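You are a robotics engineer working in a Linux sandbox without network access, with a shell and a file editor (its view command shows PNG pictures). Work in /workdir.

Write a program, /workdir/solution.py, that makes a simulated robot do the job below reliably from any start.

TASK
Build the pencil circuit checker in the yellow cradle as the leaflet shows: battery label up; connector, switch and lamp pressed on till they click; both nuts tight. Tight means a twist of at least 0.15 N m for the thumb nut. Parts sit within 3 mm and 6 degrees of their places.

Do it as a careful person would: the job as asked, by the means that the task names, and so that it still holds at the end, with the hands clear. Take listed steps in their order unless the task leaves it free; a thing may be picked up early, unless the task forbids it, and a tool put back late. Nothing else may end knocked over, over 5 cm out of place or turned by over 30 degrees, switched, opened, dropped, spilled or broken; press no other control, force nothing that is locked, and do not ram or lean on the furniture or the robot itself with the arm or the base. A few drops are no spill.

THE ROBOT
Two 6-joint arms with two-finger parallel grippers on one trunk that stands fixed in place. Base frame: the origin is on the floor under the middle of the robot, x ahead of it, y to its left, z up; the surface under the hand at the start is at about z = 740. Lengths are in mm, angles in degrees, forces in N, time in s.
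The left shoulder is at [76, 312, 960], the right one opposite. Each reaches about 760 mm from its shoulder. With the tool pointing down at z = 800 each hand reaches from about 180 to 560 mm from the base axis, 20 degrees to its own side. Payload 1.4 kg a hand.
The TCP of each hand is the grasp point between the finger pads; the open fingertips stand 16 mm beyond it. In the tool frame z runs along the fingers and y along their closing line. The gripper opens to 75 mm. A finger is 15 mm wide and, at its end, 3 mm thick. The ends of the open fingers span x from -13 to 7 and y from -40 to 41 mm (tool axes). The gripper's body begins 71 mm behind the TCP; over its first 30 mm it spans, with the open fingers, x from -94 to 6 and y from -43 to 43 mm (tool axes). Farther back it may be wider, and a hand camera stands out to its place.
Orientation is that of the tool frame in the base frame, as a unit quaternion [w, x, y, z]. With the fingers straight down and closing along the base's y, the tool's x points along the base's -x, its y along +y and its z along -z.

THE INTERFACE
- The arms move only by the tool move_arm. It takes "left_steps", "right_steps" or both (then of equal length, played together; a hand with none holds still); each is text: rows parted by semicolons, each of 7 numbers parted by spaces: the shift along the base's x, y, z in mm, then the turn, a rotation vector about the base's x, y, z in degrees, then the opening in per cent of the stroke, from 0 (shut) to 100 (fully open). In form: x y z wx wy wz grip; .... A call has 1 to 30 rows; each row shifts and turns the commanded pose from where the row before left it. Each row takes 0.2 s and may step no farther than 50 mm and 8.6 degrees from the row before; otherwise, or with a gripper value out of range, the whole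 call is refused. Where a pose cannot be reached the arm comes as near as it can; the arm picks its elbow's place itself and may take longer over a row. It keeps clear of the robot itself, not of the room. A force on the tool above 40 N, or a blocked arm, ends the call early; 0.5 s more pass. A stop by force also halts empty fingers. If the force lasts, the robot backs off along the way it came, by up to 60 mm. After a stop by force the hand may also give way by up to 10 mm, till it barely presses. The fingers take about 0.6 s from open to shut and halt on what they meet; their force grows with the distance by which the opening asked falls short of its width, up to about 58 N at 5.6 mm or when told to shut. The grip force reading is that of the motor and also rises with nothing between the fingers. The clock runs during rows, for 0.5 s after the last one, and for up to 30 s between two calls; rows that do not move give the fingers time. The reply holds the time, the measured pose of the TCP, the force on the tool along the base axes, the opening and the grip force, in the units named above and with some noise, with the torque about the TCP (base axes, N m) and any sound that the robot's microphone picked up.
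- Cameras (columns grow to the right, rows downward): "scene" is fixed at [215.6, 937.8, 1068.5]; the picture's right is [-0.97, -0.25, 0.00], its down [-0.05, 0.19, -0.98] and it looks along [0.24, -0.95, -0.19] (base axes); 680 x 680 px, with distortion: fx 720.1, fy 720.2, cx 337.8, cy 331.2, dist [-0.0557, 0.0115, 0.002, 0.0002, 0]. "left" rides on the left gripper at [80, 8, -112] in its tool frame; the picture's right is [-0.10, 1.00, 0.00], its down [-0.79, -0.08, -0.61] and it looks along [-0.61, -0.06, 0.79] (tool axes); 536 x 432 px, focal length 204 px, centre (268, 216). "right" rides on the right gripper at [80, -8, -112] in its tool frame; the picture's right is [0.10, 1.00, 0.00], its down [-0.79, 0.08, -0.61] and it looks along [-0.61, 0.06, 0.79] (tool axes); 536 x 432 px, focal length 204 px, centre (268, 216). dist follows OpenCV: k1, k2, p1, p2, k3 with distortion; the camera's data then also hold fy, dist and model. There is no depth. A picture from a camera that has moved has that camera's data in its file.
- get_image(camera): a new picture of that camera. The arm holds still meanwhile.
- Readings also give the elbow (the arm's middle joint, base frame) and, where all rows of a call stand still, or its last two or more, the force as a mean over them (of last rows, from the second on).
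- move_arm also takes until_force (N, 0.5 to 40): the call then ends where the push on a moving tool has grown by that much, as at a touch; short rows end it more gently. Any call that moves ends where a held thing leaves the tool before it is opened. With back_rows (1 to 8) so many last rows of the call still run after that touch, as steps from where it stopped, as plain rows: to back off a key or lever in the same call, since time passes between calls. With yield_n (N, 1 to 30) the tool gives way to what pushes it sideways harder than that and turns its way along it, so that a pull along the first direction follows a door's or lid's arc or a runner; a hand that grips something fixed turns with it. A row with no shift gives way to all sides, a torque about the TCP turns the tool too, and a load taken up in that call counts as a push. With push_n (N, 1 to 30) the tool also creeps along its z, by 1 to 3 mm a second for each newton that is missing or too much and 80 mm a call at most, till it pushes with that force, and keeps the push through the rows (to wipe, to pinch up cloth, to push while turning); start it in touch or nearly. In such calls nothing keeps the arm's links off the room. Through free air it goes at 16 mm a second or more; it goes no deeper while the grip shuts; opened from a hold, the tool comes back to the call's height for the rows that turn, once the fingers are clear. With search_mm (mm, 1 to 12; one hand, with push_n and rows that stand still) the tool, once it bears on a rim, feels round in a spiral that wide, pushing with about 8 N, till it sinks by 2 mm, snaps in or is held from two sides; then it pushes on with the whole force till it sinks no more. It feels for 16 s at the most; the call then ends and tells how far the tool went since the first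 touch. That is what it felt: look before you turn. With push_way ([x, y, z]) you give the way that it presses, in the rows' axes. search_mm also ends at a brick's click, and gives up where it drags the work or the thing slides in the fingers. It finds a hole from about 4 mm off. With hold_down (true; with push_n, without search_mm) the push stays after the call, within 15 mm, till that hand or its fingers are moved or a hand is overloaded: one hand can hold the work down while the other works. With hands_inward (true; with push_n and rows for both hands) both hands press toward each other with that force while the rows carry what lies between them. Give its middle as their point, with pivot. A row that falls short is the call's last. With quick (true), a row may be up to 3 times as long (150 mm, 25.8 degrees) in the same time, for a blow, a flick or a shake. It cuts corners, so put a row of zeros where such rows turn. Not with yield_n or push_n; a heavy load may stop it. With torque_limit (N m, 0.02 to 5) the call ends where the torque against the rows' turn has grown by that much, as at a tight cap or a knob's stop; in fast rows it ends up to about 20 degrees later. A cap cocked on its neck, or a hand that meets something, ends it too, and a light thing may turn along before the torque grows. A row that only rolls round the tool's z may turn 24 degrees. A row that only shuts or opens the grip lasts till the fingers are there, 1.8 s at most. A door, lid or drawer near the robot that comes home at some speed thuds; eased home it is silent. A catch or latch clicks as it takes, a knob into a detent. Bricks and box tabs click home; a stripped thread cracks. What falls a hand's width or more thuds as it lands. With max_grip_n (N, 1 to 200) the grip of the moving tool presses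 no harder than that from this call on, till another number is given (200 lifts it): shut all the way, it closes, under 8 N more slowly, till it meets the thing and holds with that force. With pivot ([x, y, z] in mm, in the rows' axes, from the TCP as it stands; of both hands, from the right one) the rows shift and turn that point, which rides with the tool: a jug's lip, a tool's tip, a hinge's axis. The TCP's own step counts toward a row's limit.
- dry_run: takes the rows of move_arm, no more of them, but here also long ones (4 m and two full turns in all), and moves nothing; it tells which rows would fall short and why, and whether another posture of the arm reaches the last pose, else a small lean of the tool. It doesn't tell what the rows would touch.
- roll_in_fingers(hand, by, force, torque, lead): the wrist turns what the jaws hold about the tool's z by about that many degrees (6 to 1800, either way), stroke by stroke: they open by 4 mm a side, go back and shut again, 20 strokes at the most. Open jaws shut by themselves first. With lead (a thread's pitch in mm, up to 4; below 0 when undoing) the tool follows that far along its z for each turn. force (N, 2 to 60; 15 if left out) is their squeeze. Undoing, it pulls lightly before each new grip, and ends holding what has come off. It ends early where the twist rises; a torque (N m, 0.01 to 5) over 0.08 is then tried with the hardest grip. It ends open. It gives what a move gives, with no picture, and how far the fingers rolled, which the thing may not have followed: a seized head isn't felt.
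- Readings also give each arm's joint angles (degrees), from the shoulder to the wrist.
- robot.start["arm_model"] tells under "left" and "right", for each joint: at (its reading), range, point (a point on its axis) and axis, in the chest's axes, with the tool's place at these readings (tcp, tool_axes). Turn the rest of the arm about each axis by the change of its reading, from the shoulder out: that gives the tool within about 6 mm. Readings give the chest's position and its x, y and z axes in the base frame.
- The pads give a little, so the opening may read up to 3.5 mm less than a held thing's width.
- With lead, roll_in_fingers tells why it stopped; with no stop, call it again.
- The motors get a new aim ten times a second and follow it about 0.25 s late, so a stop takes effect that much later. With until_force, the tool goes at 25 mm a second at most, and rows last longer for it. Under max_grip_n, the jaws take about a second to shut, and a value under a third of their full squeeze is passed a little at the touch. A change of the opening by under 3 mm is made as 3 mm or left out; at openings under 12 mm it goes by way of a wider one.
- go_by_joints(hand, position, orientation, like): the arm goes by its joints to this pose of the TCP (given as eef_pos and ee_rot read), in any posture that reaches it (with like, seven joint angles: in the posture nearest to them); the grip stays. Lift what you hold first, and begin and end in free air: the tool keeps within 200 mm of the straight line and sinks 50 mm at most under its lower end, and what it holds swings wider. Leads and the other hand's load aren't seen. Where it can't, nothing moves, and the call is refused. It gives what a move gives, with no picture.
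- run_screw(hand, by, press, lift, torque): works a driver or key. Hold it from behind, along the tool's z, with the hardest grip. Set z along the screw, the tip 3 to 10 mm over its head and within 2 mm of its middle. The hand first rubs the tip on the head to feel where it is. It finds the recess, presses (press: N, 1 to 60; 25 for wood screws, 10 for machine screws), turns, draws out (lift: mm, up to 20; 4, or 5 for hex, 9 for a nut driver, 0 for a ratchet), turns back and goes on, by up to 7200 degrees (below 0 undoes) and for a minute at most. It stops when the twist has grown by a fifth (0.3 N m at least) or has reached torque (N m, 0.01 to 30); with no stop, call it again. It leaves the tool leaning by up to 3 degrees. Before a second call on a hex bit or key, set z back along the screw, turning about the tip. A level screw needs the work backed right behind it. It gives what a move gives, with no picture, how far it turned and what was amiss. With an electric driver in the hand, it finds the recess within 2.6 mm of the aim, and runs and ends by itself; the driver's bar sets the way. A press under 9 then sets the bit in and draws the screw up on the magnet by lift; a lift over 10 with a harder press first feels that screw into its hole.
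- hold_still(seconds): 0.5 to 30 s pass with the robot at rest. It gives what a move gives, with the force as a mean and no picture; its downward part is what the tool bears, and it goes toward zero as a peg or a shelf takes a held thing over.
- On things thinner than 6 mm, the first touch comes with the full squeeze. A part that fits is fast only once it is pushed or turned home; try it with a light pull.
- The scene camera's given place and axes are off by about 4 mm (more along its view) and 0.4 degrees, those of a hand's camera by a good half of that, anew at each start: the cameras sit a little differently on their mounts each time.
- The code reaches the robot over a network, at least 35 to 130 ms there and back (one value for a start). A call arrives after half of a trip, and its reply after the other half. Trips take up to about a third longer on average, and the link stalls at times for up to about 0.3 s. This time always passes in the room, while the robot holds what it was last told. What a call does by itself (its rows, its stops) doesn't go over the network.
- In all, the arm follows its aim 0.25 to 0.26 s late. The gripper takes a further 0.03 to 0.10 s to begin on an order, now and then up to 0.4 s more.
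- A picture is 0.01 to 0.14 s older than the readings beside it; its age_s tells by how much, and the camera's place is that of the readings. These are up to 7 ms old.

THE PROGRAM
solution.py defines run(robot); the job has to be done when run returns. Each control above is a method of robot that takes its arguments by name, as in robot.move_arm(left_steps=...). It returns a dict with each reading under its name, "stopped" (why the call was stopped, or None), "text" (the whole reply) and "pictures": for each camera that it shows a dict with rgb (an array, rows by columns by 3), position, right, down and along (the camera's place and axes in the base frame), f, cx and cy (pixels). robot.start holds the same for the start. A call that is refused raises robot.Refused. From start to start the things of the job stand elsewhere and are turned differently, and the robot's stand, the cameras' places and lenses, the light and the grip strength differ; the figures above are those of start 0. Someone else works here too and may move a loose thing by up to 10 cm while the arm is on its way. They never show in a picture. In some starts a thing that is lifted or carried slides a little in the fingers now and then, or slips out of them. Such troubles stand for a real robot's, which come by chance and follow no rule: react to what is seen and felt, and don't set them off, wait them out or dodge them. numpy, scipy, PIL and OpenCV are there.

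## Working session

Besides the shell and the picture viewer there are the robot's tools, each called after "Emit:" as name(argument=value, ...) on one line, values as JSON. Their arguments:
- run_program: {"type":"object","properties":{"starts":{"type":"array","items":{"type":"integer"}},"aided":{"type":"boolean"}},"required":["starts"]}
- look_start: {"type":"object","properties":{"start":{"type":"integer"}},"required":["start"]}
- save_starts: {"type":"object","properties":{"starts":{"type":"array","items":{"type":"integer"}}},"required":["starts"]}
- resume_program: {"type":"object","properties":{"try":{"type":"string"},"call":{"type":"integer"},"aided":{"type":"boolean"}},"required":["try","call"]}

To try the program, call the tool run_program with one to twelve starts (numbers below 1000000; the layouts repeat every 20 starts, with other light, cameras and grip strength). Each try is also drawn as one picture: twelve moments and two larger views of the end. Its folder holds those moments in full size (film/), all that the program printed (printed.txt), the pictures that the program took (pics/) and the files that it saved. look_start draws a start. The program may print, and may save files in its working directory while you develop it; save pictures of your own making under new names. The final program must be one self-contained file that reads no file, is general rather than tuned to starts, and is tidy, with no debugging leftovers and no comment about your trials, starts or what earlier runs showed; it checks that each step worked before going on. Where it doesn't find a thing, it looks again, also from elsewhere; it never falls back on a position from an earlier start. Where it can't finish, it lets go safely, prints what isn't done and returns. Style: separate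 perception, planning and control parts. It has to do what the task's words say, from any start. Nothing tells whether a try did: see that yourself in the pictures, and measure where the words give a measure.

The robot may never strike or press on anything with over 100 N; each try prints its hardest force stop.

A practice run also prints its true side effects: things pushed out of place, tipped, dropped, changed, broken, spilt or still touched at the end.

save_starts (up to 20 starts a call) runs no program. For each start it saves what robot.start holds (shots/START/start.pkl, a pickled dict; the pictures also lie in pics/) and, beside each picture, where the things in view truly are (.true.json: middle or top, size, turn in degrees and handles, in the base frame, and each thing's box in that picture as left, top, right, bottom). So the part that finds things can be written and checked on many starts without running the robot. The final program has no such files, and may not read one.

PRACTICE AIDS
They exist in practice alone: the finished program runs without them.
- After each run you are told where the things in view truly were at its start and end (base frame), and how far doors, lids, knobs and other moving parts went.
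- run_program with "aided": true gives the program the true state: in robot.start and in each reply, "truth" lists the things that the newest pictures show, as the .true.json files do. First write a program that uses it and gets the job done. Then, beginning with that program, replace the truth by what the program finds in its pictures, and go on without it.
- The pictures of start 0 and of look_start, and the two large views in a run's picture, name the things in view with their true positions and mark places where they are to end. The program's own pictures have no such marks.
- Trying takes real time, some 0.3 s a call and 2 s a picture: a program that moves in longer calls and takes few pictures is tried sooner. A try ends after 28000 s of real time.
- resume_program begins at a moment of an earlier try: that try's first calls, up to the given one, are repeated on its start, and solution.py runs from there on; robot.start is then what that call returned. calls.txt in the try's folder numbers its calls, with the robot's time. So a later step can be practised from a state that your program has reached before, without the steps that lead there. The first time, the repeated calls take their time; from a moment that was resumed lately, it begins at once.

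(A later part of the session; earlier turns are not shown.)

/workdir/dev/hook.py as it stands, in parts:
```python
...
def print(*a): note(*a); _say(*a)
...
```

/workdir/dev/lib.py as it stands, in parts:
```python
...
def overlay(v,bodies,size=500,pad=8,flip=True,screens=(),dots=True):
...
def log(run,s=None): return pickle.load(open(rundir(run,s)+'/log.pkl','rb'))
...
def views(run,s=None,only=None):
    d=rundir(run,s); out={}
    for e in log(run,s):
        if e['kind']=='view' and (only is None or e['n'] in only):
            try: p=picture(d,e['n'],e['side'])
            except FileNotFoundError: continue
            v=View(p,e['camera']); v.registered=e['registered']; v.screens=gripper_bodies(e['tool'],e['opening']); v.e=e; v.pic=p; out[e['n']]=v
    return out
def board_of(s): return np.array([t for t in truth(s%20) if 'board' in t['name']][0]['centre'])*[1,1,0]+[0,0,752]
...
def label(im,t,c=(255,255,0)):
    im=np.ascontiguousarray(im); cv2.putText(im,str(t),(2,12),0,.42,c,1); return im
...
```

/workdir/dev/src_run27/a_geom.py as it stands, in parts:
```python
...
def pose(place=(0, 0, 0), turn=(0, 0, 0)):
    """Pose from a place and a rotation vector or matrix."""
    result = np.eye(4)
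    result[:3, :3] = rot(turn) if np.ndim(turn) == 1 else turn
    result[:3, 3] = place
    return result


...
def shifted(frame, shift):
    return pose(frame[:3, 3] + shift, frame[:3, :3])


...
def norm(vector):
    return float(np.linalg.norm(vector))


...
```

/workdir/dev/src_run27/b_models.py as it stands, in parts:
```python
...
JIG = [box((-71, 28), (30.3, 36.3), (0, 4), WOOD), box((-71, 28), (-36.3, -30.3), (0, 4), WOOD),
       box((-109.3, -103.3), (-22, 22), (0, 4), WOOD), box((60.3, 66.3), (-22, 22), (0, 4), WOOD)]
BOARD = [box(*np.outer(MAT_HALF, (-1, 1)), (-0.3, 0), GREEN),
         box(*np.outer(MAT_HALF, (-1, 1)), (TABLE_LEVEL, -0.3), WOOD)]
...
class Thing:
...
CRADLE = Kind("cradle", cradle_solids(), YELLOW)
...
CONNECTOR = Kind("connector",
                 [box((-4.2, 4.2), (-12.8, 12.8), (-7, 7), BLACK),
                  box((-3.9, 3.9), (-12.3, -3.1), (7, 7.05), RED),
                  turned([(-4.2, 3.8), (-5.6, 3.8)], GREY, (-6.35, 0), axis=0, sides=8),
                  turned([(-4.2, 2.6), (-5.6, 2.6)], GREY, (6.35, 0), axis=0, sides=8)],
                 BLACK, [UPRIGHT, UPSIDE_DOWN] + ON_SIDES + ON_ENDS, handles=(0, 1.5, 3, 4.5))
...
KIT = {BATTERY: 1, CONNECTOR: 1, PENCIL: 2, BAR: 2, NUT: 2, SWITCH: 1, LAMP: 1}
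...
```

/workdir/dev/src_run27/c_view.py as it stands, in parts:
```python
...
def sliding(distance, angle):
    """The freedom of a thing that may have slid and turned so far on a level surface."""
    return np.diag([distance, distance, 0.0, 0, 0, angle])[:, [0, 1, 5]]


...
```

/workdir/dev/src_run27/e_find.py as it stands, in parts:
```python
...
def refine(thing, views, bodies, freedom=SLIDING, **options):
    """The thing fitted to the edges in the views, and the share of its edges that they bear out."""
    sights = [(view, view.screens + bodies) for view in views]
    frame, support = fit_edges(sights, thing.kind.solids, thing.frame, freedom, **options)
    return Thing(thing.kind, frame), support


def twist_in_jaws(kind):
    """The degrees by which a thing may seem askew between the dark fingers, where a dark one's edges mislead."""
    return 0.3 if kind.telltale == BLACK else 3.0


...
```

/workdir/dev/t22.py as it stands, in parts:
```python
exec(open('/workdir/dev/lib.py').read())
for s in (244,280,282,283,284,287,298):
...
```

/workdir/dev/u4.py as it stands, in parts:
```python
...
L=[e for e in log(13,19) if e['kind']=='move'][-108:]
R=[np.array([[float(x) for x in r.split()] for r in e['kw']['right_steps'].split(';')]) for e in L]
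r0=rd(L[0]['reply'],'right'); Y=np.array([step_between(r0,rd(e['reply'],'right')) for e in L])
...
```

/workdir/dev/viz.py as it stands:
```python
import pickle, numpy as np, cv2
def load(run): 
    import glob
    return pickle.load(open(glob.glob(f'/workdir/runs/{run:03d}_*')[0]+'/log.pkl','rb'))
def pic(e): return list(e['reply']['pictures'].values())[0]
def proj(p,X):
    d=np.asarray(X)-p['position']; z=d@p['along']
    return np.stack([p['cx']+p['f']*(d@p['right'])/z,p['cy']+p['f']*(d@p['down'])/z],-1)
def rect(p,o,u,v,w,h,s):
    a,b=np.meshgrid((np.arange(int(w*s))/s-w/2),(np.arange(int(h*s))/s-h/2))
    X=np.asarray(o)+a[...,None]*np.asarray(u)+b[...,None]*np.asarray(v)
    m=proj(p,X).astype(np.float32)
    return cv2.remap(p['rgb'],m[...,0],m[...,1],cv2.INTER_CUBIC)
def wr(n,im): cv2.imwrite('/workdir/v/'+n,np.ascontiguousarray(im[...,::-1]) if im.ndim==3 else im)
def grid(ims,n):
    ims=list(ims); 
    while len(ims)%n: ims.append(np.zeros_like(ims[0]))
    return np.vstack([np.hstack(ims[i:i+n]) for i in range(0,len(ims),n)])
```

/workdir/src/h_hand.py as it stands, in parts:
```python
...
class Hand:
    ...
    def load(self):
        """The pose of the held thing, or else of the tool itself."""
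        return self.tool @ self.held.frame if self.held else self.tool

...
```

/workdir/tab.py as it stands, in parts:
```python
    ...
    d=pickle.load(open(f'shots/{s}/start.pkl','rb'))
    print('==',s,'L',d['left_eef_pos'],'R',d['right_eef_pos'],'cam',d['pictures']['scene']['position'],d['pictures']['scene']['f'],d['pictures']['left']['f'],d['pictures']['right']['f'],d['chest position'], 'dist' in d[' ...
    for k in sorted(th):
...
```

```bash
cd /workdir; sed -n 165,330p runs/028_start303/trace.txt | cut -c1-200; cat dev/tru.py
```

```text
STEP connector
  #90 t=181/461 l 9 [ 5.5  5.6 -3.2 -0.4  0.  29.5] g75  F [0.2, -0.5, 1.0] T [0.03, 0.01, -0.01] w 75.0 0.1 
  #91 look [-96.5  60.4  74.4] off [-1.5 -1.3 -0.2  0.  -0.  -0.2] 
  #92 t=184/464 l 9 [ -3.3  -3.4  -0.3   0.8  -0.5 -28.8] g75  F [1.1, -1.3, -0.2] T [-0.03, 0.03, -0.01] w 75.0 0.1 
  #93 look [-97.9  62.   71.1] off [ 1.6  1.6 -0.5  0.1 -0.2  0.3] 
  #94 t=187/468 l 10 [ -9.5  -8.1   2.9   0.5   0.3 -31.1] g75  F [-0.8, -0.7, -0.4] T [-0.01, 0.01, 0.02] w 75.0 0.1 
  #95 look [-108.4   53.    75.7] off [-0.1  0.   0.3  0.  -0.   0. ] 
   weights thu 1.00/4897 pen 1.23/7611 pen 1.20/11858 cla 1.01/5364 thu 0.91/1715 cla 0.94/6497 lam 1.20/1255 swi 0.49/203
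   found connector 1.48 [-109.29   69.77    7.  ] [0. 0. 1.] 45
   found connector 1.22 [-227.21   92.07   -6.4 ] [1. 0. 0.] 90
   found connector 1.00 [-221.49  -86.71   -6.4 ] [1. 0. 0.] 0
   found connector 0.54 [ 25.89 437.11  -5.  ] [0. 0. 1.] 79
STEP connector
  plan connector True 22.9 ('right', 'open 39/26', array([-2.18,  0.  , 13.72]), 'pick z,x', array([ 0.18,  0.18, -0.97]), array([-0.68, -0.68, -0.26]), 'put', array([30.83, -0.4 , 14.1 ]), array([0.,
  #96 t=197/481 l 21 [-100.2  488.6  131.9    5.7    8.2   54.3] g75  F [-0.94, -0.84, -0.26] T [0.02, 0.0, 0.0] w 75.0 0.1 
  #97 t=202/487 r 19 [ 115.7  393.5 -150.2    4.9  -12.5   46.4] g39  F [-1.6, -1.3, 1.4] T [-0.02, 0.0, -0.04] w 38.9 0.0 
  #98 look [-112.1   68.6   56.7] off [-0.6 -0.2 -0.4 -0.6 -0.2 -0.1] 
   recheck [-0.11 -0.19  0.11] 0.58 0.88
  #99 t=204/491 r 10 [  0.9  -0.5 -19.9   0.4   0.   -0. ] g39  F [-0.4, 0.6, 0.5] T [-0.01, -0.01, -0.02] w 38.9 0.0 
  #100 look [-111.2   66.9   38. ] off [-0.6 -0.3  0.2 -0.1  0.1  0. ] 
   recheck [ 0.14 -0.19 -1.03] 0.55 0.90
  #101 t=206/493 r 4 [  0.3   0.9 -17.2  -0.2  -0.1  -1.3] g39  F [0.1, 0.2, 1.1] T [0.01, 0.02, 0.02] w 38.9 0.1 
  #102 look [-110.1   68.9   20.6] off [ 0.  -1.   0.1  0.   0.1 -0.1] 
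   recheck [-0.09 -0.05  0.48] 0.47 1.04
   at grip [-0.75 -1.09  0.15 -0.08 -0.42  0.18]
  #103 t=207/495 r 2 [-0.8 -0.8  0.2 -0.1 -0.2  0.6] g39  F [0.7, 0.2, -0.2] T [-0.03, 0.02, 0.0] w 38.9 0.1 
  #104 look [-110.9   67.4   19.5] off [ 0.3 -1.2 -0.1 -0.1  0.1 -0.3] 
   recheck [-0.08 -0.07  0.06] 0.48 1.07
   at grip [-0.1   0.31  1.25  0.24 -0.42  0.33]
  #105 t=210/499 r 8 [0. 0. 0. 0. 0. 0.] g18 {'max_grip_n': 200.0} F [0.31, 0.29, -0.24] T [-0.04, -0.02, 0.01] w 25.1 53.4 
  #106 look [-110.5   67.4   20.2] off [ 0.2 -1.2 -0.  -0.1  0.2 -0.3] 
   hold [-0.05  0.58 -0.58] 0.12 0.08 [-109.12   67.89    7.  ]
   hold [-0.57  0.28 -1.16] 0.08 0.05 [-108.65   68.99    7.69]
   gripped [ 0.68 -0.61 -0.77 -0.   -0.11 -0.  ] before [-0.57  0.28 -1.16  0.03 -0.47 -0.35]
  #107 t=215/507 r 20 [141.5 -63.9  34.2  -1.8  -0.8 -45.1] g18  F [0.0, -0.5, 1.0] T [-0.01, 0.03, 0.02] w 25.1 53.2 
  #108 look [32.7  0.  55.9] off [ 0.3 -0.8 -0.1  0.1 -0.2 -0.1] 
   watch [34.08 -0.72 42.43] in hand [-0.   -0.12 -0.34 -0.   -0.27  0.  ]
   seat [-1.39 -0.16 13.7 ] -0.01
  #109 t=218/512 r 10 [ -0.5   0.3 -10.1   0.1   0.3  -0.2] g18  F [-0.5, -0.5, 0.9] T [0.01, 0.0, -0.02] w 25.1 53.4 
  #110 look [31.4  0.8 45.3] off [-0.6  1.2 -0.3 -0.  -0.1  0.3] 
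   watch [32.76  0.31 31.69] in hand [ 0.    0.14 -0.44 -0.   -0.23  0.  ]
   seat [-1.42 -0.17 13.7 ] -0.05
   line up [ 0.83 -0.44  0.54  0.04  0.28  0.31]
  #111 t=221/518 r 10 [ 0.8 -0.5  0.5  0.1  0.2  0.2] g18  F [-2.0, -1.3, -0.1] T [0.0, 0.01, 0.04] w 25.1 52.9 
  #112 look [31.9  0.2 44.9] off [-0.  -0.3 -0.1 -0.1 -0.1 -0. ] 
   watch [33.15 -0.44 31.42] in hand [ 0.    0.02 -0.23 -0.   -0.39  0.  ]
   seat [-1.43 -0.17 13.7 ] -0.03
   line up [0.43 0.25 0.98 0.02 0.01 0.3 ]
  #113 t=222/522 r 3 [ 0.2  0.3 -4.3  0.   0.1  0.2] g18  F [-2.6, -1.7, 4.8] T [0.0, -0.04, -0.02] w 25.1 53.0 
  #114 look [32.1  0.2 44.9] off [ 0.2 -0.6  0.7  0.1  0.   0. ] 
   watch [33.26 -0.31 31.22] in hand [ 0.    0.08 -0.33 -0.   -0.21  0.  ]
   lowered 13.6 [ 0.32  0.16 -3.78  0.05 -0.    0.3 ] 3.8
  #115 t=224/527 r 4 [ 0.  -0.1  0.   0.   0.1  0. ] g18  F [-2.6, -1.3, 4.0] T [0.0, -0.11, -0.05] w 25.1 52.9 
  #116 look [32.3  0.3 44.9] off [ 0.1 -0.2  0.7  0.1 -0.  -0.1] 
   watch [33.51  0.16 36.06] in hand [ 0.    0.45  4.57 -0.01 -1.68 -0.  ]
   lowered 13.6 [ 0.07 -0.36 -8.34  0.06  1.7   0.16] 8.5
  CAUGHT at 22.1 spot [0. 0.] landed [-0.07  0.36] lead [ 0.03 -0.18]
  #117 t=225/530 r 2 [ 0.2 -0.9  7.3  0.   1.7 -0. ] g18  F [0.0, 0.2, -0.7] T [0.01, -0.02, 0.0] w 25.1 53.4 
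  #118 t=228/534 r 10 [ 0.1 -0.  -0.7  0.  -0.   0. ] g18  F [-0.6, -1.3, 0.1] T [0.02, 0.0, 0.0] w 24.8 53.0 
  #119 look [32.8 -0.1 47.9] off [-0.1 -0.1 -0.2  0.   0.   0. ] 
   watch [33.79 -0.08 39.47] in hand [ 0.    0.17  0.4  -0.01 -2.71 -0.  ]
   seat [-1.4  -0.14 13.7 ] 0.14
   line up [-0.16 -0.62 -0.77 -0.08  2.73  0.18]
  #120 t=231/540 r 10 [ 0.3 -0.4  0.1 -0.   2.7  0.1] g18  F [-2.5, -1.0, 1.4] T [-0.02, 0.0, -0.01] w 24.8 53.1 
  #121 look [32.7 -1.4 46.5] off [-0.3 -0.5 -0.2  0.  -0.1 -0.1] 
   watch [33.3  -1.41 38.35] in hand [-0.    0.    0.29  0.01 -2.59  0.  ]
   seat [-1.39 -0.12 13.7 ] 0.15
   line up [ 0.34  0.77  0.35  0.03  2.65 -0.03]
  #122 t=234/545 r 10 [ 0.7  0.7  0.7  0.   2.6 -0. ] g18  F [-1.6, -1.5, -0.2] T [0.0, 0.01, 0.02] w 24.8 53.3 
  #123 look [31.8 -1.  47.3] off [-1.4 -0.1 -0.7 -0.   0.   0. ] 
   watch [31.98 -0.94 39.35] in hand [-0.    0.03  0.24  0.01 -1.5  -0.  ]
   seat [-1.35 -0.12 13.7 ] 0.18
   line up [ 1.69  0.34 -0.44  0.04  0.38 -0.19]
  #124 t=237/550 r 10 [ 1.5  0.2  0.1  0.1  0.3 -0.1] g18  F [-0.3, 0.6, 0.1] T [-0.05, -0.01, -0.02] w 24.8 53.6 
  #125 look [34.  -0.9 47.8] off [-0.6  0.2 -0.  -0.1 -0.1  0.1] 
   watch [34.16 -0.86 39.87] in hand [-0.   -0.04  0.22 -0.   -1.25 -0.  ]
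   seat [-1.33 -0.14 13.7 ] 0.21
   line up [-0.47  0.24 -0.98 -0.15  0.82  0.25]
  #126 t=238/554 r 3 [ 0.   0.  -5.6 -0.   0.6  0.1] g18  F [2.6, 1.0, 8.1] T [-0.03, -0.08, -0.03] w 24.8 53.3 
  #127 look [34.3 -0.8 45.7] off [-0.4  0.3  0.7 -0.  -0.3 -0. ] 
   watch [34.46 -0.72 37.79] in hand [-0.    0.03  0.2   0.   -0.65 -0.  ]
   lowered 19.5 [-0.8   0.33 -4.04 -0.02  0.65 -0.04] 4.1
  #128 t=240/558 r 4 [-0.2 -0.1 -0.1 -0.   0.2  0. ] g18  F [2.3, 1.0, 9.5] T [-0.04, -0.05, 0.02] w 24.8 52.7 
  #129 look [34.4 -0.8 45.7] off [-0.7 -0.6  0.3  0.1 -0.3 -0. ] 
   watch [34.52 -0.69 37.79] in hand [-0.    0.02  0.18  0.   -0.93 -0.  ]
   lowered 19.5 [-0.86  0.29 -4.06  0.01  0.74 -0.03] 4.1
  CAUGHT at 23.6 spot [ 0.  -0.4] landed [ 0.86 -0.69] lead [-0.4  -0.03]
  #130 t=241/561 r 2 [-0.7  0.2  7.2 -0.   0.3  0. ] g18  F [1.1, -0.5, -0.7] T [0.02, 0.01, -0.02] w 24.8 53.4 
  #131 t=244/565 r 10 [-0.   0.  -0.5  0.  -0.   0. ] g18  F [-1.8, -0.4, 1.3] T [-0.03, 0.05, -0.02] w 24.8 53.0 
  #132 look [31.1 -1.4 46.5] off [-1.4 -1.7 -0.2  0.1 -0.1 -0.1] 
   watch [31.08 -1.39 38.61] in hand [ 0.   -0.05  0.13  0.   -0.75 -0.  ]
   seat [-1.27 -0.13 13.7 ] 0.16
   line up [ 1.83  0.89  1.7  -0.01  0.06  0.09]
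  #133 t=247/569 r 10 [ 1.7  1.   1.3  0.1 -0.1  0.1] g18  F [-3.4, -1.5, -0.1] T [-0.04, 0.01, -0.02] w 24.8 53.1 
  #134 look [32.8 -0.6 48.5] off [-1.   0.1 -0.5 -0.  -0.2 -0. ] 
   watch [32.86 -0.55 40.6 ] in hand [ 0.   -0.01  0.12  0.   -0.49 -0.  ]
   seat [-1.21 -0.14 13.7 ] 0.31
   line up [ 0.1   0.12 -0.3  -0.07  0.74 -0.07]
  #135 t=248/573 r 3 [ 0.5  0.  -5.3  0.   0.3 -0. ] g18  F [4.5, 1.1, 5.2] T [-0.03, -0.08, -0.01] w 24.8 53.2 
  #136 look [35.2  0.5 45.8] off [ 0.1  0.9  1.2  0.2 -0.7  0.1] 
   watch [35.33  0.58 37.87] in hand [ 0.   -0.    0.11  0.   -0.52 -0.  ]
   lowered 20.7 [-1.98 -0.97 -3.   -0.2   1.18 -0.06] 3.1
  #137 t=250/577 r 3 [-1.1 -0.6 -5.5 -0.1  0.7 -0. ] g18  F [0.4, -0.2, 10.5] T [-0.02, -0.07, 0.01] w 24.8 53.0 
  #138 look [35.4  0.3 45.7] off [-1.1  0.   1.2  0.1 -0.3  0.2] 
   watch [35.45  0.4  37.81] in hand [ 0.   -0.04  0.09  0.   -0.29 -0.  ]
   lowered 15.3 [-2.1  -0.81 -8.37 -0.58  1.18  0.06] 8.6
  #139 t=251/581 r 4 [ 0.1  0.   0.1 -0.   0.1 -0. ] g18  F [2.1, 1.3, 12.8] T [-0.06, -0.15, 0.0] w 24.8 53.7 
  #140 look [35.6  0.3 45.6] off [-0.9 -0.7  1.   0.1 -0.3  0. ] 
   watch [35.67  0.42 37.7 ] in hand [-0.    0.02  0.06  0.   -0.35 -0.  ]
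   lowered 15.3 [-2.31 -0.79 -8.29 -0.59  1.3   0.08] 8.5
  CAUGHT at 23.8 spot [-0.4 -0.4] landed [1.91 0.39] lead [-1.55 -0.43]
connector: the arm does not reach
  #141 t=256/592 r 20 [-142.4   64.8   -1.2    1.2    0.1   44.9] g18  F [-1.5, -2.5, -0.4] T [-0.04, 0.02, 0.03] w 25.1 52.9 {'stopped': 'stopped in row 20 (right hand): the force on the tool passed 
  #142 t=258/594 r 2 [0. 0. 0. 0. 0. 0.] g38  F [-1.55, -1.37, 0.17] T [-0.04, -0.03, 0.04] w 38.0 0.1 {'stops so far': '1, the hardest at 41 N'}
  #143 t=259/595 r 5 [ 0.4  0.2 29.6 -0.   0.   0. ] g38  F [-0.3, 0.6, -0.3] T [-0.03, 0.0, 0.02] w 38.0 0.0 {'stops so far': '1, the hardest at 41 N'}
  #144 t=262/598 r 11 [ 70.4 -40.5 -18.4   8.2   3.4 -33.6] g75  F [-0.6, -0.7, -0.1] T [0.01, 0.0, -0.02] w 75.0 0.0 {'stops so far': '1, the hardest at 41 N'}
  #145 look [-0.7 -3.4 74.8] off [  3.3 -15.1  -0.2  -0.1  -0.1   0.5] 
  RECOUNT [-50.   0.   0.]
  #146 look [49.3 -3.3 74.8] off [-0.  0. -0. -0.  0. -0.] 
   weights bat 0.86/9802
STEP connector
  #147 t=266/604 r 11 [-128.5   54.5   14.8    1.2    0.7   37.1] g75  F [1.06, 1.35, -0.67] T [0.0, -0.01, -0.01] w 75.0 0.0 {'stops so far': '1, the hardest at 41 N'}
  #148 look [-82.5  54.5  86.2] off [-1.  -1.6 -2.  -0.3  0.   0.2] 
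  #149 t=269/607 r 9 [  4.4   1.7   4.1  -1.   -1.3 -29.1] g75  F [0.48, 0.41, -0.22] T [0.02, -0.02, 0.0] w 75.0 0.0 {'stops so far': '1, the hardest at 41 N'}
  #150 look [-78.3  57.7  91. ] off [-0.3 -0.4  0.1  0.1 -0.   0.1] 
  #151 t=272/610 r 9 [  4.2  -1.   -0.4  -1.9  -0.6 -31. ] g75  F [-0.98, -0.81, -0.1] T [0.03, 0.04, -0.02] w 75.0 0.0 {'stops so far': '1, the hardest at 41 N'}
  #152 look [-72.7  57.3  91.5] off [-0.7 -0.6 -0.5  0.3 -0.1  0.1] 
   weights thu 1.12/8963 pen 1.16/5116 pen 1.13/4435 cla 1.01/24769 thu 0.00/0 cla 0.83/5010 lam -0.78/1594 swi -1.91/34
   found connector 1.35 [-169.95  -92.14   -6.4 ] [1. 0. 0.] -179
   found connector 1.21 [  -7.42 -286.14    4.2 ] [-1.  0.  0.] -130
   found connector 1.04 [-175.76   20.42   -6.4 ] [1. 0. 0.] -89
   found connector 0.95 [-27.7   32.9   11.74] [ 0.08 -0.06  1.  ] 5
   found connector 0.69 [  7.31 426.07  -4.95] [ 0.  0. -1.] 42
   found connector 0.36 [ 46.08 390.24   0.8 ] [0. 1. 0.] 86
  #153 t=286/632 r 15 [ -98.2 -134.3  -25.8    3.5    2.    55.1] g75  F [0.3, 0.0, 0.0] T [-0.04, -0.02, -0.02] w 75.0 0.0 {'stops so far': '1, the hardest at 41 N'}
  #154 look [-169.7  -82.    68.1] off [-1.1 -1.1 -0.2 -0.1 -0.1 -0.2] 
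  #155 t=289/636 r 12 [  6.    0.6  -1.7  -1.3  -0.4 -29. ] g75  F [-0.7, -0.4, 0.3] T [-0.01, 0.0, 0.02] w 75.0 0.1 {'stops so far': '1, the hardest at 41 N'}
  #156 look [-163.4  -79.8   66.3] off [-1.  -0.6  0.5  0.1  0.   0.2] 
  #157 t=293/640 r 12 [  4.1  -6.2   0.1  -2.2  -0.7 -30.7] g75  F [-0.6, -0.7, 0.1] T [-0.03, 0.02, -0.02] w 75.0 0.1 {'stops so far': '1, the hardest at 41 N'}
  #158 look [-158.1  -85.9   66.2] off [0.  0.4 0.3 0.1 0.1 0.1] 
   weights thu 1.04/4309 pen 1.06/2617 pen 1.03/2242 cla 0.95/6097 thu 1.13/11014 cla 0.71/1547 swi 0.00/0
   found lamp 1.48 [  -9.19 -283.3     7.85] [0. 1. 0.] -42
   found connector 0.99 [-14.66  39.82   5.6 ] [1. 0. 0.] -151
   found connector 0.75 [-172.59 -166.68   -7.8 ] [-1.  0.  0.] 0
   found connector 0.53 [-16.3  396.09   0.8 ] [0. 1. 0.] 86
   found connector 0.53 [-185.38 -140.12   -7.8 ] [-1.  0.  0.] 1
   found connector 0.47 [-201.82  118.57    0.8 ] [0. 1. 0.] 178
STEP connector
  #159 t=315/676 r 18 [155.5 145.   -4.8   4.    1.1  61.6] g75  F [-0.3, -0.3, 0.5] T [0.02, -0.01, -0.01] w 75.0 0.1 {'stops so far': '1, the hardest at 41 N'}
  #160 look [-4.3 58.9 61.7] off [ 1.3 -0.6  0.1  0.1 -0.1 -0.2] 
  #161 t=318/682 r 13 [  4.8  -5.2  -1.   -1.2  -0.2 -29. ] g75  F [0.2, 0.4, 1.0] T [0.02, 0.0, 0.02] w 75.0 0.1 {'stops so far': '1, the hardest at 41 N'}
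  #162 look [-0.7 55.4 60. ] off [-0.8  1.3 -0.  -0.   0.   0.2] 
  #163 t=322/687 r 14 [  5.7 -11.2   0.6  -2.4  -0.6 -30.7] g75  F [0.0, -0.1, 0.2] T [-0.01, 0.04, -0.02] w 75.0 0.0 {'stops so far': '1, the hardest at 41 N'}
  #164 look [ 5.3 43.1 60.9] off [ 0.1  0.4  0.  -0.  -0.  -0. ] 
   weights thu 1.16/3383 pen 1.12/15706 pen 1.12/15074 cla 1.00/26387 thu 0.00/0 cla 0.89/12680 swi -1.99/296 lam 0.00/0
   found connector 1.01 [-27.63  33.14  11.  ] [0. 0. 1.] 5
   found connector 0.60 [ 28.34 395.72  -4.95] [ 0.  0. -1.] 91
STEP connector
  plan connector True inf None
  plan connector False inf None
connector: no hand can take it
  #165 t=352/737 r 12 [ -9.5 -30.5  10.2   1.6   0.4  27.6] g75  F [1.3, 0.0, -0.3] T [0.0, 0.03, 0.03] w 75.0 0.0 {'stops so far': '1, the hardest at 41 N'}
  #166 look [-3.6 11.1 67.1] off [ 0.   0.1 -0.6 -0.1 -0.1 -0.1] 
   weights bat 0.70/5377
STEP connector
  #167 t=356/742 r 11 [-27.8  27.8  22.8   2.4   0.9  33. ] g75  F [0.11, -0.02, -0.78] T [-0.03, -0.02, -0.05] w 75.0 0.1 {'stops so far': '1, the hardest at 41 N'}
import pickle,sys,json,numpy as np
# tru.py run start name from to : true place of a part (mat frame of the start) at each view where it changed
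run,start,name=sys.argv[1:4]; a,b=(list(map(int,sys.argv[4:]))+[9999])[:2] if len(sys.argv)>4 else (0,9999)
L=pickle.load(open(f'/workdir/runs/{int(run):03d}_start{start}/log.pkl','rb')); last=[]
V=[e for e in L if e['kind']=='view' and e['truth']]
things=lambda e: e['truth']['things'] if isinstance(e['truth'],dict) else e['truth']
board=next(np.r_[t['centre'][:2],752] for e in V for t in things(e) if 'work board' in t['name'])
for e in V:
    if a<=e['n']<=b:
        for t in things(e):
            p=np.array(t['centre'])-board
            if name in t['name'] and all(np.abs(p-q).max()>0.45 for q in last[-3:]):
                last.append(p); print(e['n'],p.round(1),t.get('size'),t.get('yaw',t.get('turn')))
```

```bash
cd /workdir; export OMP_NUM_THREADS=1; python3 dev/tru.py 28 303 connector 98 150; cat > dev/t20.py <<'E'
exec(open('/workdir/dev/lib.py').read())
for e in log(28,303):
    if e['kind']=='move' and e['n'] in (111,113,115,139,141):
        r=e['reply']; print(e['n'],r['right_joint angles'],r['right_eef_pos'],r['stopped'])
        if e['n']==141: print(e['kw']['right_steps'].replace(';','\n'))
vs=views(28,303,[104,106,108,112,114,116,119,140])
ims=[]
for n,v in vs.items():
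    h=v.e['held']; fr=v.e['tool']@h[1] if h else v.e['tool']@pose((0,0,13))
    ims.append(label(overlay(v,[(CONNECTOR.solids,fr)],380,25,dots=bool(h)),n))
wr('a.png',grid(ims,4))
E
python3 dev/t20.py
```

```text
98 [-109.   70.    7.] [26.0, 14.0, 10.0] -45.0
106 [-107.   71.    9.] [26.0, 14.0, 10.0] -45.0
108 [37.  0. 45.] [26.0, 14.0, 10.0] -90.0
110 [36.  1. 34.] [26.0, 14.0, 10.0] -90.0
112 [36.  0. 34.] [26.0, 14.0, 10.0] -90.0
116 [37.  0. 34.] [26.0, 14.0, 10.0] -90.0
119 [37.  0. 37.] [26.0, 14.0, 10.0] -90.0
121 [36. -1. 35.] [26.0, 14.0, 10.0] -90.0
123 [35. -1. 36.] [26.0, 14.0, 10.0] -89.0
125 [37. -1. 36.] [26.0, 14.0, 10.0] -90.0
127 [37. -1. 34.] [26.0, 14.0, 10.0] -90.0
132 [34. -1. 35.] [26.0, 14.0, 10.0] -90.0
134 [36.  0. 37.] [26.0, 14.0, 10.0] -89.0
136 [38.  1. 34.] [26.0, 14.0, 10.0] -89.0
145 [-80.  49.  12.] [26.0, 14.0, 10.0] -85.0
111 [24.1, 57.7, 0.0, 59.8, 52.2, 95.3, 21.2] [507.3, -99.0, 796.3] None
113 [24.2, 58.0, 0.0, 59.5, 52.5, 95.3, 21.2] [507.2, -98.4, 795.5] None
115 [24.2, 58.0, 0.0, 59.5, 52.5, 95.3, 21.0] [507.5, -98.7, 795.5] None
139 [22.8, 74.9, 0.0, 26.1, 75.9, 91.4, 19.9] [515.2, -96.5, 798.5] None
141 [40.6, 44.2, 0.0, 81.5, 48.3, 99.3, -10.3] [401.7, -53.0, 815.4] stopped in row 20 (right hand): the force on the tool passed its limit at 41 N (the readings are from after the stop); the commanded pose is now the measured one
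2.80 1.00 9.70 0.68 -1.65 -0.05 23.47
 0.10 0.00 4.00 0.00 0.00 0.00 23.47
 0.30 0.20 8.10 0.00 0.00 0.00 23.47
 0.60 0.20 12.10 0.00 -0.02 0.00 23.47
 -1.90 -0.80 2.60 -0.13 0.32 -0.03 23.47
 0.00 0.00 0.00 0.00 0.00 0.00 23.47
 -2.20 1.70 0.20 0.01 0.04 0.91 23.47
 -9.90 3.40 -0.30 0.02 0.12 2.66 23.47
 -14.60 5.60 -0.30 0.05 0.17 4.19 23.47
 -18.20 7.40 -0.20 0.06 0.20 5.38 23.47
 -20.10 8.60 -0.20 0.08 0.21 6.14 23.47
 -20.40 9.10 -0.10 0.08 0.20 6.40 23.47
 -19.10 8.80 -0.10 0.09 0.18 6.14 23.47
 -16.40 8.00 0.00 0.09 0.14 5.39 23.47
 -12.50 6.30 0.00 0.07 0.11 4.19 23.47
 -7.90 4.10 0.00 0.04 0.07 2.65 23.47
 -2.70 1.40 0.00 0.02 0.02 0.91 23.47
 0.00 0.00 0.00 0.00 0.00 0.00 23.47
 -0.30 -0.20 -36.70 0.03 -0.03 0.00 23.47
 0.00 0.00 0.00 0.00 0.00 0.00 23.47
```

View /workdir/v/a.png

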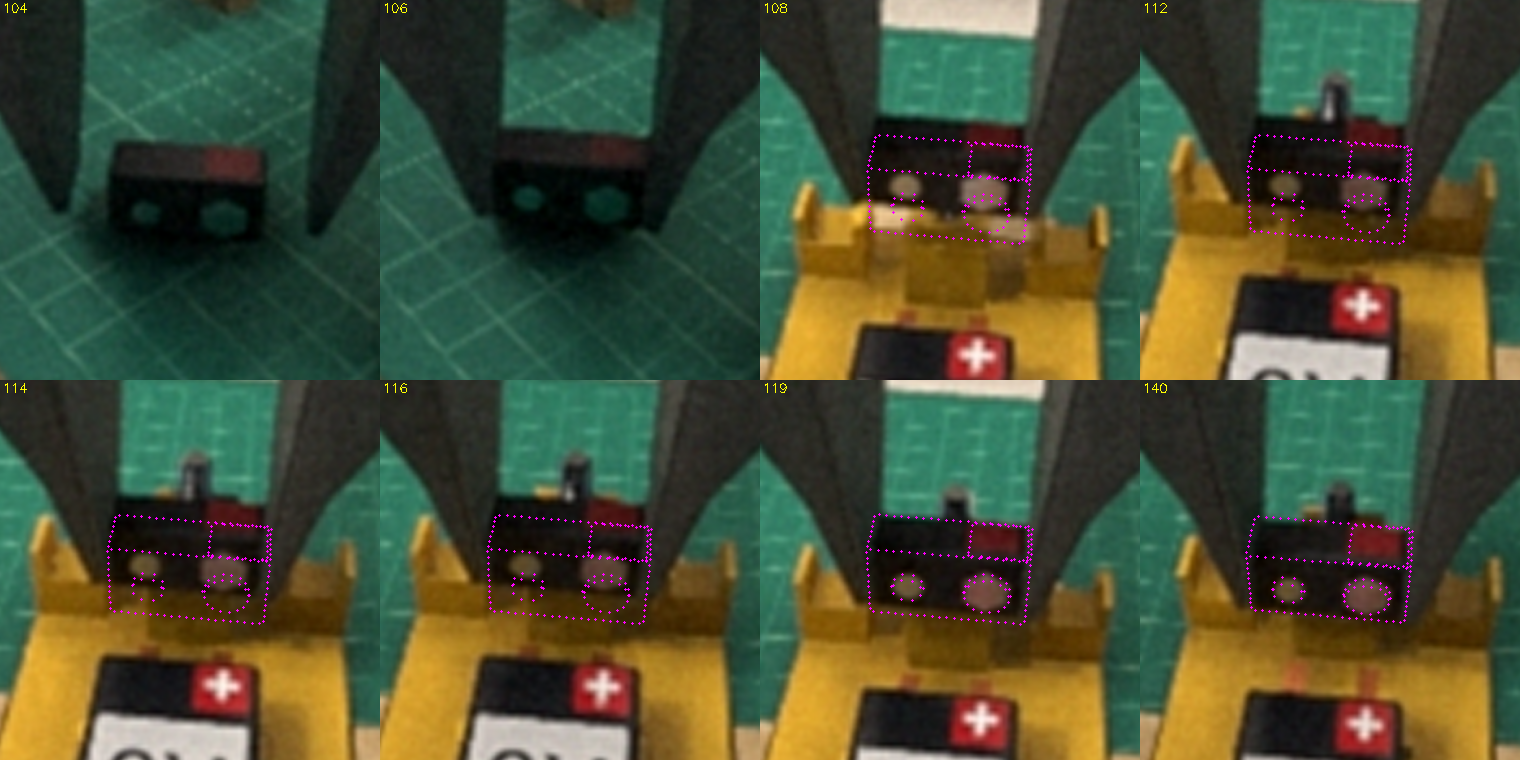

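```bash
cd /workdir; export OMP_NUM_THREADS=1; cat > dev/t23.py <<'E'
exec(open('/workdir/dev/lib.py').read())
out=[]
for d in sorted(glob.glob('/workdir/runs/02[2578]*')):
    L=pickle.load(open(d+'/log.pkl','rb'))
    el=sorted((e['reply'][e['side']+'_joint angles'][3],e['n']) for e in L if e['kind']=='move' and len(e['kw'][e['side']+'_steps'].split(';'))<30)
    out.append('%s:%s'%(d[-12:].replace('_start','/'),[(round(a),n) for a,n in el[:2]]))
print('  '.join(out))
E
python3 dev/t23.py; cat > dev/hold.py <<'E'
import re,glob,collections,numpy as np
S=collections.defaultdict(list)
for f in sorted(glob.glob('/workdir/runs/02[6789]*/trace.txt')+glob.glob('/workdir/runs/03*/trace.txt')):
    kind=None;h=[];n=0
    for l in open(f):
        m=re.match(r'  plan (.*?) (True|False)',l)
        if m: kind=m.group(1)
        m=re.match(r'  #(\d+) look',l)
        if m: n=int(m.group(1))
        m=re.match(r'   hold \[.*?\] (\S+) (\S+)',l)
        if m: h.append(float(m.group(1)))
        if l.startswith('   gripped'): S[kind].append((max(h),f.split('/')[-2].replace('_start','/'),n)); h=[]
for k,v in S.items(): v.sort(); print(k,len(v),'median',v[len(v)//2][0],v[:6])
E
python3 dev/hold.py
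```

```text
022/202:[(43, 16), (45, 4)]  022/203:[(44, 142), (44, 23)]  022/205:[(52, 166), (52, 370)]  022/207:[(47, 33), (47, 408)]  022/208:[(52, 115), (52, 117)]  022/213:[(56, 16), (61, 212)]  022/214:[(42, 16), (43, 444)]  022/215:[(49, 33), (50, 19)]  022/216:[(52, 170), (52, 86)]  022/217:[(55, 76), (56, 146)]  022/218:[(40, 562), (40, 381)]  022/219:[(50, 114), (51, 118)]  025/232:[(60, 16), (73, 151)]  025/240:[(47, 2), (48, 4)]  025/241:[(44, 33), (48, 31)]  025/243:[(42, 475), (42, 23)]  025/244:[(47, 133), (48, 21)]  025/249:[(56, 153), (56, 608)]  025/250:[(50, 4), (50, 522)]  025/251:[(44, 31), (48, 244)]  025/255:[(52, 19), (52, 21)]  025/256:[(52, 133), (54, 33)]  025/257:[(51, 90), (51, 92)]  025/259:[(46, 110), (46, 99)]  027/244:[(45, 138), (48, 21)]  027/280:[(46, 470), (48, 162)]  027/282:[(44, 16), (48, 33)]  027/283:[(42, 382), (45, 384)]  027/284:[(49, 21), (50, 19)]  027/286:[(39, 368), (42, 531)]  027/287:[(47, 19), (47, 21)]  027/288:[(52, 145), (54, 151)]  027/293:[(56, 16), (60, 211)]  027/294:[(45, 16), (45, 454)]  027/297:[(54, 116), (55, 93)]  027/298:[(41, 387), (43, 555)]  028/287:[(46, 21), (47, 19)]  028/300:[(38, 100), (42, 93)]  028/302:[(42, 16), (46, 251)]  028/303:[(26, 139), (26, 135)]  028/304:[(44, 31), (47, 134)]  028/305:[(48, 413), (48, 414)]  028/309:[(52, 289), (55, 134)]  028/310:[(52, 468), (53, 466)]  028/315:[(49, 21), (49, 19)]  028/316:[(53, 163), (54, 19)]  028/317:[(54, 76), (54, 118)]  028/318:[(48, 578), (48, 391)]Traceback (most recent call last):
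  File "/workdir/dev/hold.py", line 12, in <module>
    if l.startswith('   gripped'): S[kind].append((max(h),f.split('/')[-2].replace('_start','/'),n)); h=[]
                                                   ~~~^^^
ValueError: max() iterable argument is empty
```

```bash
cd /workdir; sed -i "s/if l.startswith('   gripped')/if h and l.startswith('   gripped')/" dev/hold.py; python3 dev/hold.py; sed -n 110,173p src/c_view.py; grep -n "^CONNECTOR" -A14 src/b_models.py | head -40
```

```text
battery 24 median 0.56 [(0.43, '027/244', 48), (0.44, '028/304', 54), (0.47, '027/288', 62), (0.47, '028/316', 54), (0.49, '027/298', 48), (0.5, '028/318', 42)]
connector 26 median 0.48 [(0.12, '028/303', 106), (0.34, '028/316', 89), (0.4, '027/282', 77), (0.41, '028/300', 73), (0.43, '028/304', 85), (0.44, '027/244', 75)]
clamp bar 64 median 0.56 [(0.29, '028/317', 249), (0.35, '027/297', 154), (0.35, '028/317', 131), (0.36, '027/297', 256), (0.4, '028/317', 282), (0.42, '028/309', 219)]
pencil 46 median 0.66 [(0.42, '028/317', 191), (0.46, '027/297', 202), (0.53, '027/244', 173), (0.55, '027/244', 197), (0.55, '027/283', 157), (0.55, '027/288', 185)]
thumb nut 50 median 0.48 [(0.23, '028/317', 430), (0.28, '027/297', 315), (0.32, '027/244', 384), (0.32, '028/317', 314), (0.33, '027/297', 408), (0.34, '027/298', 268)]
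switch 28 median 0.37 [(0.12, '028/317', 603), (0.14, '027/298', 573), (0.19, '027/297', 514), (0.21, '028/317', 536), (0.23, '028/309', 641), (0.25, '027/244', 556)]
lamp 24 median 0.58 [(0.24, '027/297', 569), (0.31, '028/317', 644), (0.38, '027/244', 585), (0.39, '027/297', 594), (0.4, '027/298', 609), (0.44, '027/280', 686)]
    """Offset along each normal to the likeliest colour step, and the strength of that step."""
    offsets = np.arange(-reach - 1, reach + 1.01, 0.5)
    profile = 0
    for slide in (-1, 0, 1):
        where = (pixels + slide * normals[:, ::-1] * (1, -1))[:, None] + offsets[:, None] * normals[:, None]
        profile = profile + cv2.remap(view.rgb, where.astype(np.float32), None, cv2.INTER_CUBIC,
                                      borderMode=cv2.BORDER_REPLICATE) / 3
    step = np.linalg.norm(profile[:, 2:] - profile[:, :-2], axis=2)
    before, here, after = step[:, :-2], step[:, 1:-1], step[:, 2:]
    offsets = offsets[2:-2]
    merit = np.sqrt(here) * ((here >= before) & (here > after)) * np.exp(-0.7 * (offsets / reach) ** 2)
    best = np.arange(len(pixels)), merit.argmax(1)
    curve = np.minimum(before[best] - 2 * here[best] + after[best], -1e-6)
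    fine = np.clip(0.25 * (before[best] - after[best]) / curve, -0.25, 0.25)
    return offsets[best[1]] + fine, here[best] * (merit[best] > 0)


def edge_misses(view, points, normals, reach):
    """For model edge points: pixels moved per mm, pixels to the edge seen, and how far to trust that."""
    pixels = view.project(points)
    misses, strength = nearest_edges(view, pixels, normals, reach)
    slopes = ((view.project(points[:, None] + 0.1 * np.eye(3)) - pixels[:, None]) * normals[:, None]).sum(2) / 0.1
    return slopes, misses, strength ** 2 / (strength ** 2 + 10 ** 2) / (1 + (misses / (0.4 * reach)) ** 2) ** 2


def sliding(distance, angle):
    """The freedom of a thing that may have slid and turned so far on a level surface."""
    return np.diag([distance, distance, 0.0, 0, 0, angle])[:, [0, 1, 5]]


def fit_edges(sights, solids, frame, freedom, reaches=(4, 3, 2, 1.5, 1.5), expected=None):
    """Refines a pose on the edges in (view, screens) sights.

    freedom holds, as columns, the steps by which the pose may plausibly differ from the expected
    one.  Returns the pose and the share of its edges that the pictures bear out.
    """
    expected = frame if expected is None else expected
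    support = 0.0
    for reach in reaches:
        normal = np.eye(freedom.shape[1])
        pull = np.linalg.pinv(freedom) @ step_between(frame, expected)
        trust = []
        for view, screens in sights:
            points, normals = visible_edges(view, solids, frame, screens)
            if len(points):
                arms = points @ frame[:3, :3].T
                slopes, misses, weights = edge_misses(view, arms + frame[:3, 3], normals, reach)
                slopes = np.c_[slopes, np.radians(np.cross(arms, slopes))] @ freedom
                normal += slopes.T @ (slopes * weights[:, None])
                pull += slopes.T @ (weights * misses)
                trust.extend(weights)
        frame = moved(frame, freedom @ np.linalg.solve(normal, pull))
        support = np.sum(trust) / (len(trust) + 5)
    return frame, support


def balanced(rgb):
    """The picture without the colour cast and the exposure that the mat shows."""
    mat = rgb[::2, ::2][classify(rgb[::2, ::2]) == GREEN]
    if len(mat) < 500:
        return rgb
    gains = np.median(mat, 0) / MAT_COLOUR
    return rgb / np.float32(gains[1] * (gains / gains[1]) ** (0.6, 0, 0.8))

121:CONNECTOR = Kind("connector",
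122-                 [box((-4.2, 4.2), (-12.8, 12.8), (-7, 7), BLACK),
123-                  box((-3.9, 3.9), (-12.3, -3.1), (7, 7.05), RED),
124-                  turned([(-4.2, 3.8), (-5.6, 3.8)], GREY, (-6.35, 0), axis=0, sides=8),
125-                  turned([(-4.2, 2.6), (-5.6, 2.6)], GREY, (6.35, 0), axis=0, sides=8)],
126-                 BLACK, [UPRIGHT, UPSIDE_DOWN] + ON_SIDES + ON_ENDS, handles=(0, 1.5, 3, 4.5))
127-PENCIL = Kind("pencil", [turned([(-86, 4.05), (69, 4.05), (85, 0.4)], WOOD, axis=0, sides=6)],
128-              WOOD, twins=[(angle, 0, 0) for angle in range(60, 360, 60)], jaws=(1,),
129-              handles=(0, -10, -20, -32, -45, 35, 50))
130-BAR = Kind("clamp bar",
131-           [box((-31, 31), (-7, 7), (-4.45, 4.45), BLUE), turned([(-4.5, 3.55), (4.5, 3.55)], GREY, sides=12)],
132-           BLUE, [UPRIGHT, ON_SIDES[0]], [(0, 0, 180), (180, 0, 0), (0, 180, 0)], handles=(0, -17, 17, -25, 25))
133-NUT = Kind("thumb nut",
134-           [turned([(-4.9, 11), (4.9, 11)], YELLOW, sides=24), turned([(-9, 6.5), (-4.9, 6.5)], YELLOW, sides=12),
135-            turned([(-9.05, 3.1), (4.95, 3.1)], GREY, sides=12)],
--
148:CONNECTOR_ON_BATTERY = pose((31.4, 0, 0))
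149:CONNECTOR_AT_BATTERY = pose((35.5, 0, -1.5))
150-ON_STUDS = (BAR, NUT)
151-PLUGS = (SWITCH, LAMP)
152-KIT = {BATTERY: 1, CONNECTOR: 1, PENCIL: 2, BAR: 2, NUT: 2, SWITCH: 1, LAMP: 1}
153-
154-FULL_OPENING = 75.0
155-FINGER_TIP = 15.7
156-# A finger in tool axes: z, its front and back edges in x, and its thickness at the front.
157-FINGER_SECTIONS = [(FINGER_TIP, 5.5, -6.0, 2.9), (0.0, 7.4, -18.5, 4.1), (-15.0, 7.8, -28.5, 6.6),
158-                   (-30.0, 7.7, -41.5, 13.3), (-58.0, 8.4, -75.0, 23.6), (-72.0, 8.4, -94.0, 28.0)]
159-FINGER_RELIEF = (0.3, 0.3, 0.45, 1.25, 1.25, 1.25)
160-PALM = [box((-96, 12), (-66, 66), (-105, -66), BLACK), box((-82, -6), (-38, 38), (-270, -105), BLACK)]
161-CAMERA_BODY = [Solid(apply(pose((80, 0, -112), (0, -37.7, 0)), list(itertools.product((-22, 22), (-30, 30), (-26, 2)))),
162-                     BLACK)]
163-
```

```bash
cd /workdir; export OMP_NUM_THREADS=1; cat > dev/t24.py <<'E'
exec(open('/workdir/dev/lib.py').read())
KN={k.name:k for k in KIT}
for d in sorted(glob.glob('/workdir/runs/02[78]*')):
    run,s=int(d[-12:-9]),int(d[-3:]); b=board_of(s)
    V=[e for e in log(run,s) if e['kind']=='view']
    pairs=[(a,c) for a,c in zip(V,V[1:]) if not a['held'] and c['held']]
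    vs=views(run,s,[a['n'] for a,c in pairs])
    for a,c in pairs:
        v=vs[a['n']]; k=KN[c['held'][0]]; th=Thing(k,a['tool']@c['held'][1])
        bodies=[(CRADLE.solids,pose()),(JIG+BOARD,pose())]
        fr=sliding(3,twist_in_jaws(k))
        s0=refine(th,[v],bodies,fr)[1]
        alts=[refine(Thing(k,shifted(th.frame,o*v.camera[:3,1])),[v],bodies,fr) for o in (-4,-2,2,4)]
        t,s1=max(alts,key=lambda x:x[1])
        tt=[np.array(x['centre'])-b for x in a['truth'] if k.name.split()[-1] in x['name']]
        tt=min(tt,key=lambda p:norm(p-th.place))
        if s1>s0+.05 or s0<.25: print(run,s,a['n'],k.name,'%.2f %.2f'%(s0,s1),'alt',(t.place-th.place).round(1),'true',(tt-th.place).round(1))
E
python3 dev/t24.py
```

```text
27 244 75 connector 0.35 0.44 alt [ 3.1 -0.1 -1.9] true [ 0.8 -0.5 -0. ]
27 244 147 clamp bar 0.44 0.65 alt [ 3.   1.6 -1.9] true [0.1 0.2 0.5]
27 244 173 pencil 0.52 0.59 alt [ 1.2 -0.2  1.6] true [-0.6 -0.3  0.5]
27 280 686 lamp 0.43 0.49 alt [ 1.3 -0.4 -1.6] true [0.3 0.7 1. ]
27 282 305 thumb nut 0.42 0.48 alt [ 0.4 -0.4 -1.2] true [ 0.4  0.2 -2.1]
27 283 243 clamp bar 0.54 0.71 alt [ 1.7  1.6 -1.7] true [-0.6 -0.1 -0.5]
27 284 131 clamp bar 0.60 0.76 alt [ 3.3  1.6 -1.8] true [ 0.3 -0.   0.5]
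27 284 276 thumb nut 0.52 0.59 alt [ 0.6 -0.5 -1.2] true [-0.6 -0.4 -2.1]
27 286 197 clamp bar 0.56 0.75 alt [ 0.8  2.2 -1.7] true [0.1 0.1 0.5]
27 287 259 clamp bar 0.55 0.68 alt [ 1.7 -0.  -1.6] true [-0.7 -0.4  0.5]
27 288 544 lamp 0.53 0.59 alt [-1.3  1.9  1.7] true [-1.2  0.9  2. ]
27 293 218 clamp bar 0.47 0.53 alt [-0.2  0.8 -1.2] true [-0.4 -0.3  0.5]
27 294 134 clamp bar 0.62 0.77 alt [ 3.4  0.3 -1.9] true [ 0.1 -0.1 -0.5]
27 294 215 clamp bar 0.53 0.73 alt [ 1.2  2.  -1.7] true [-0.2  0.1  0.5]
27 294 279 thumb nut 0.46 0.51 alt [ 0.7 -0.1 -1.2] true [-0.1 -0.5 -2.1]
27 297 202 pencil 0.46 0.52 alt [ 3.  -0.3  2.8] true [-0.3  0.3  0.5]
27 297 514 switch 0.15 0.14 alt [-0.1  1.1  1.2] true [-1.   0.1 -1. ]
27 298 210 clamp bar 0.40 0.47 alt [ 1.5  0.9 -1.6] true [-0.5  0.2  0.5]
27 298 573 switch 0.13 0.09 alt [ 0.3 -3.8 -2.5] true [-0.4  0.5 -1. ]
28 287 277 clamp bar 0.51 0.67 alt [ 1.8 -0.  -1.6] true [-0.6 -0.8  0.5]
28 303 106 connector 0.16 0.48 alt [2.  2.9 1.6] true [2.1 3.1 2. ]
28 304 85 connector 0.42 0.50 alt [ 3.1 -0.2 -1.8] true [ 0.4  0.2 -0. ]
28 304 145 clamp bar 0.58 0.76 alt [ 3.2  1.7 -1.8] true [-0.7 -0.2  0.5]
28 309 641 switch 0.22 0.20 alt [ 0.2 -0.5 -1.2] true [-0.2  0.1 -1. ]
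28 315 212 clamp bar 0.64 0.73 alt [ 0.7  0.2 -1.2] true [-0.   0.1  0.5]
28 317 249 clamp bar 0.29 0.36 alt [-0.3  0.8 -1.2] true [-0.2 -0.4  0.7]
28 317 430 thumb nut 0.23 0.21 alt [ 0.   0.2 -1.1] true [-0.2  1.  -2.2]
28 317 603 switch 0.14 0.19 alt [ 0.1  0.2 -1.2] true [-0.8 -0.7 -0.9]
```

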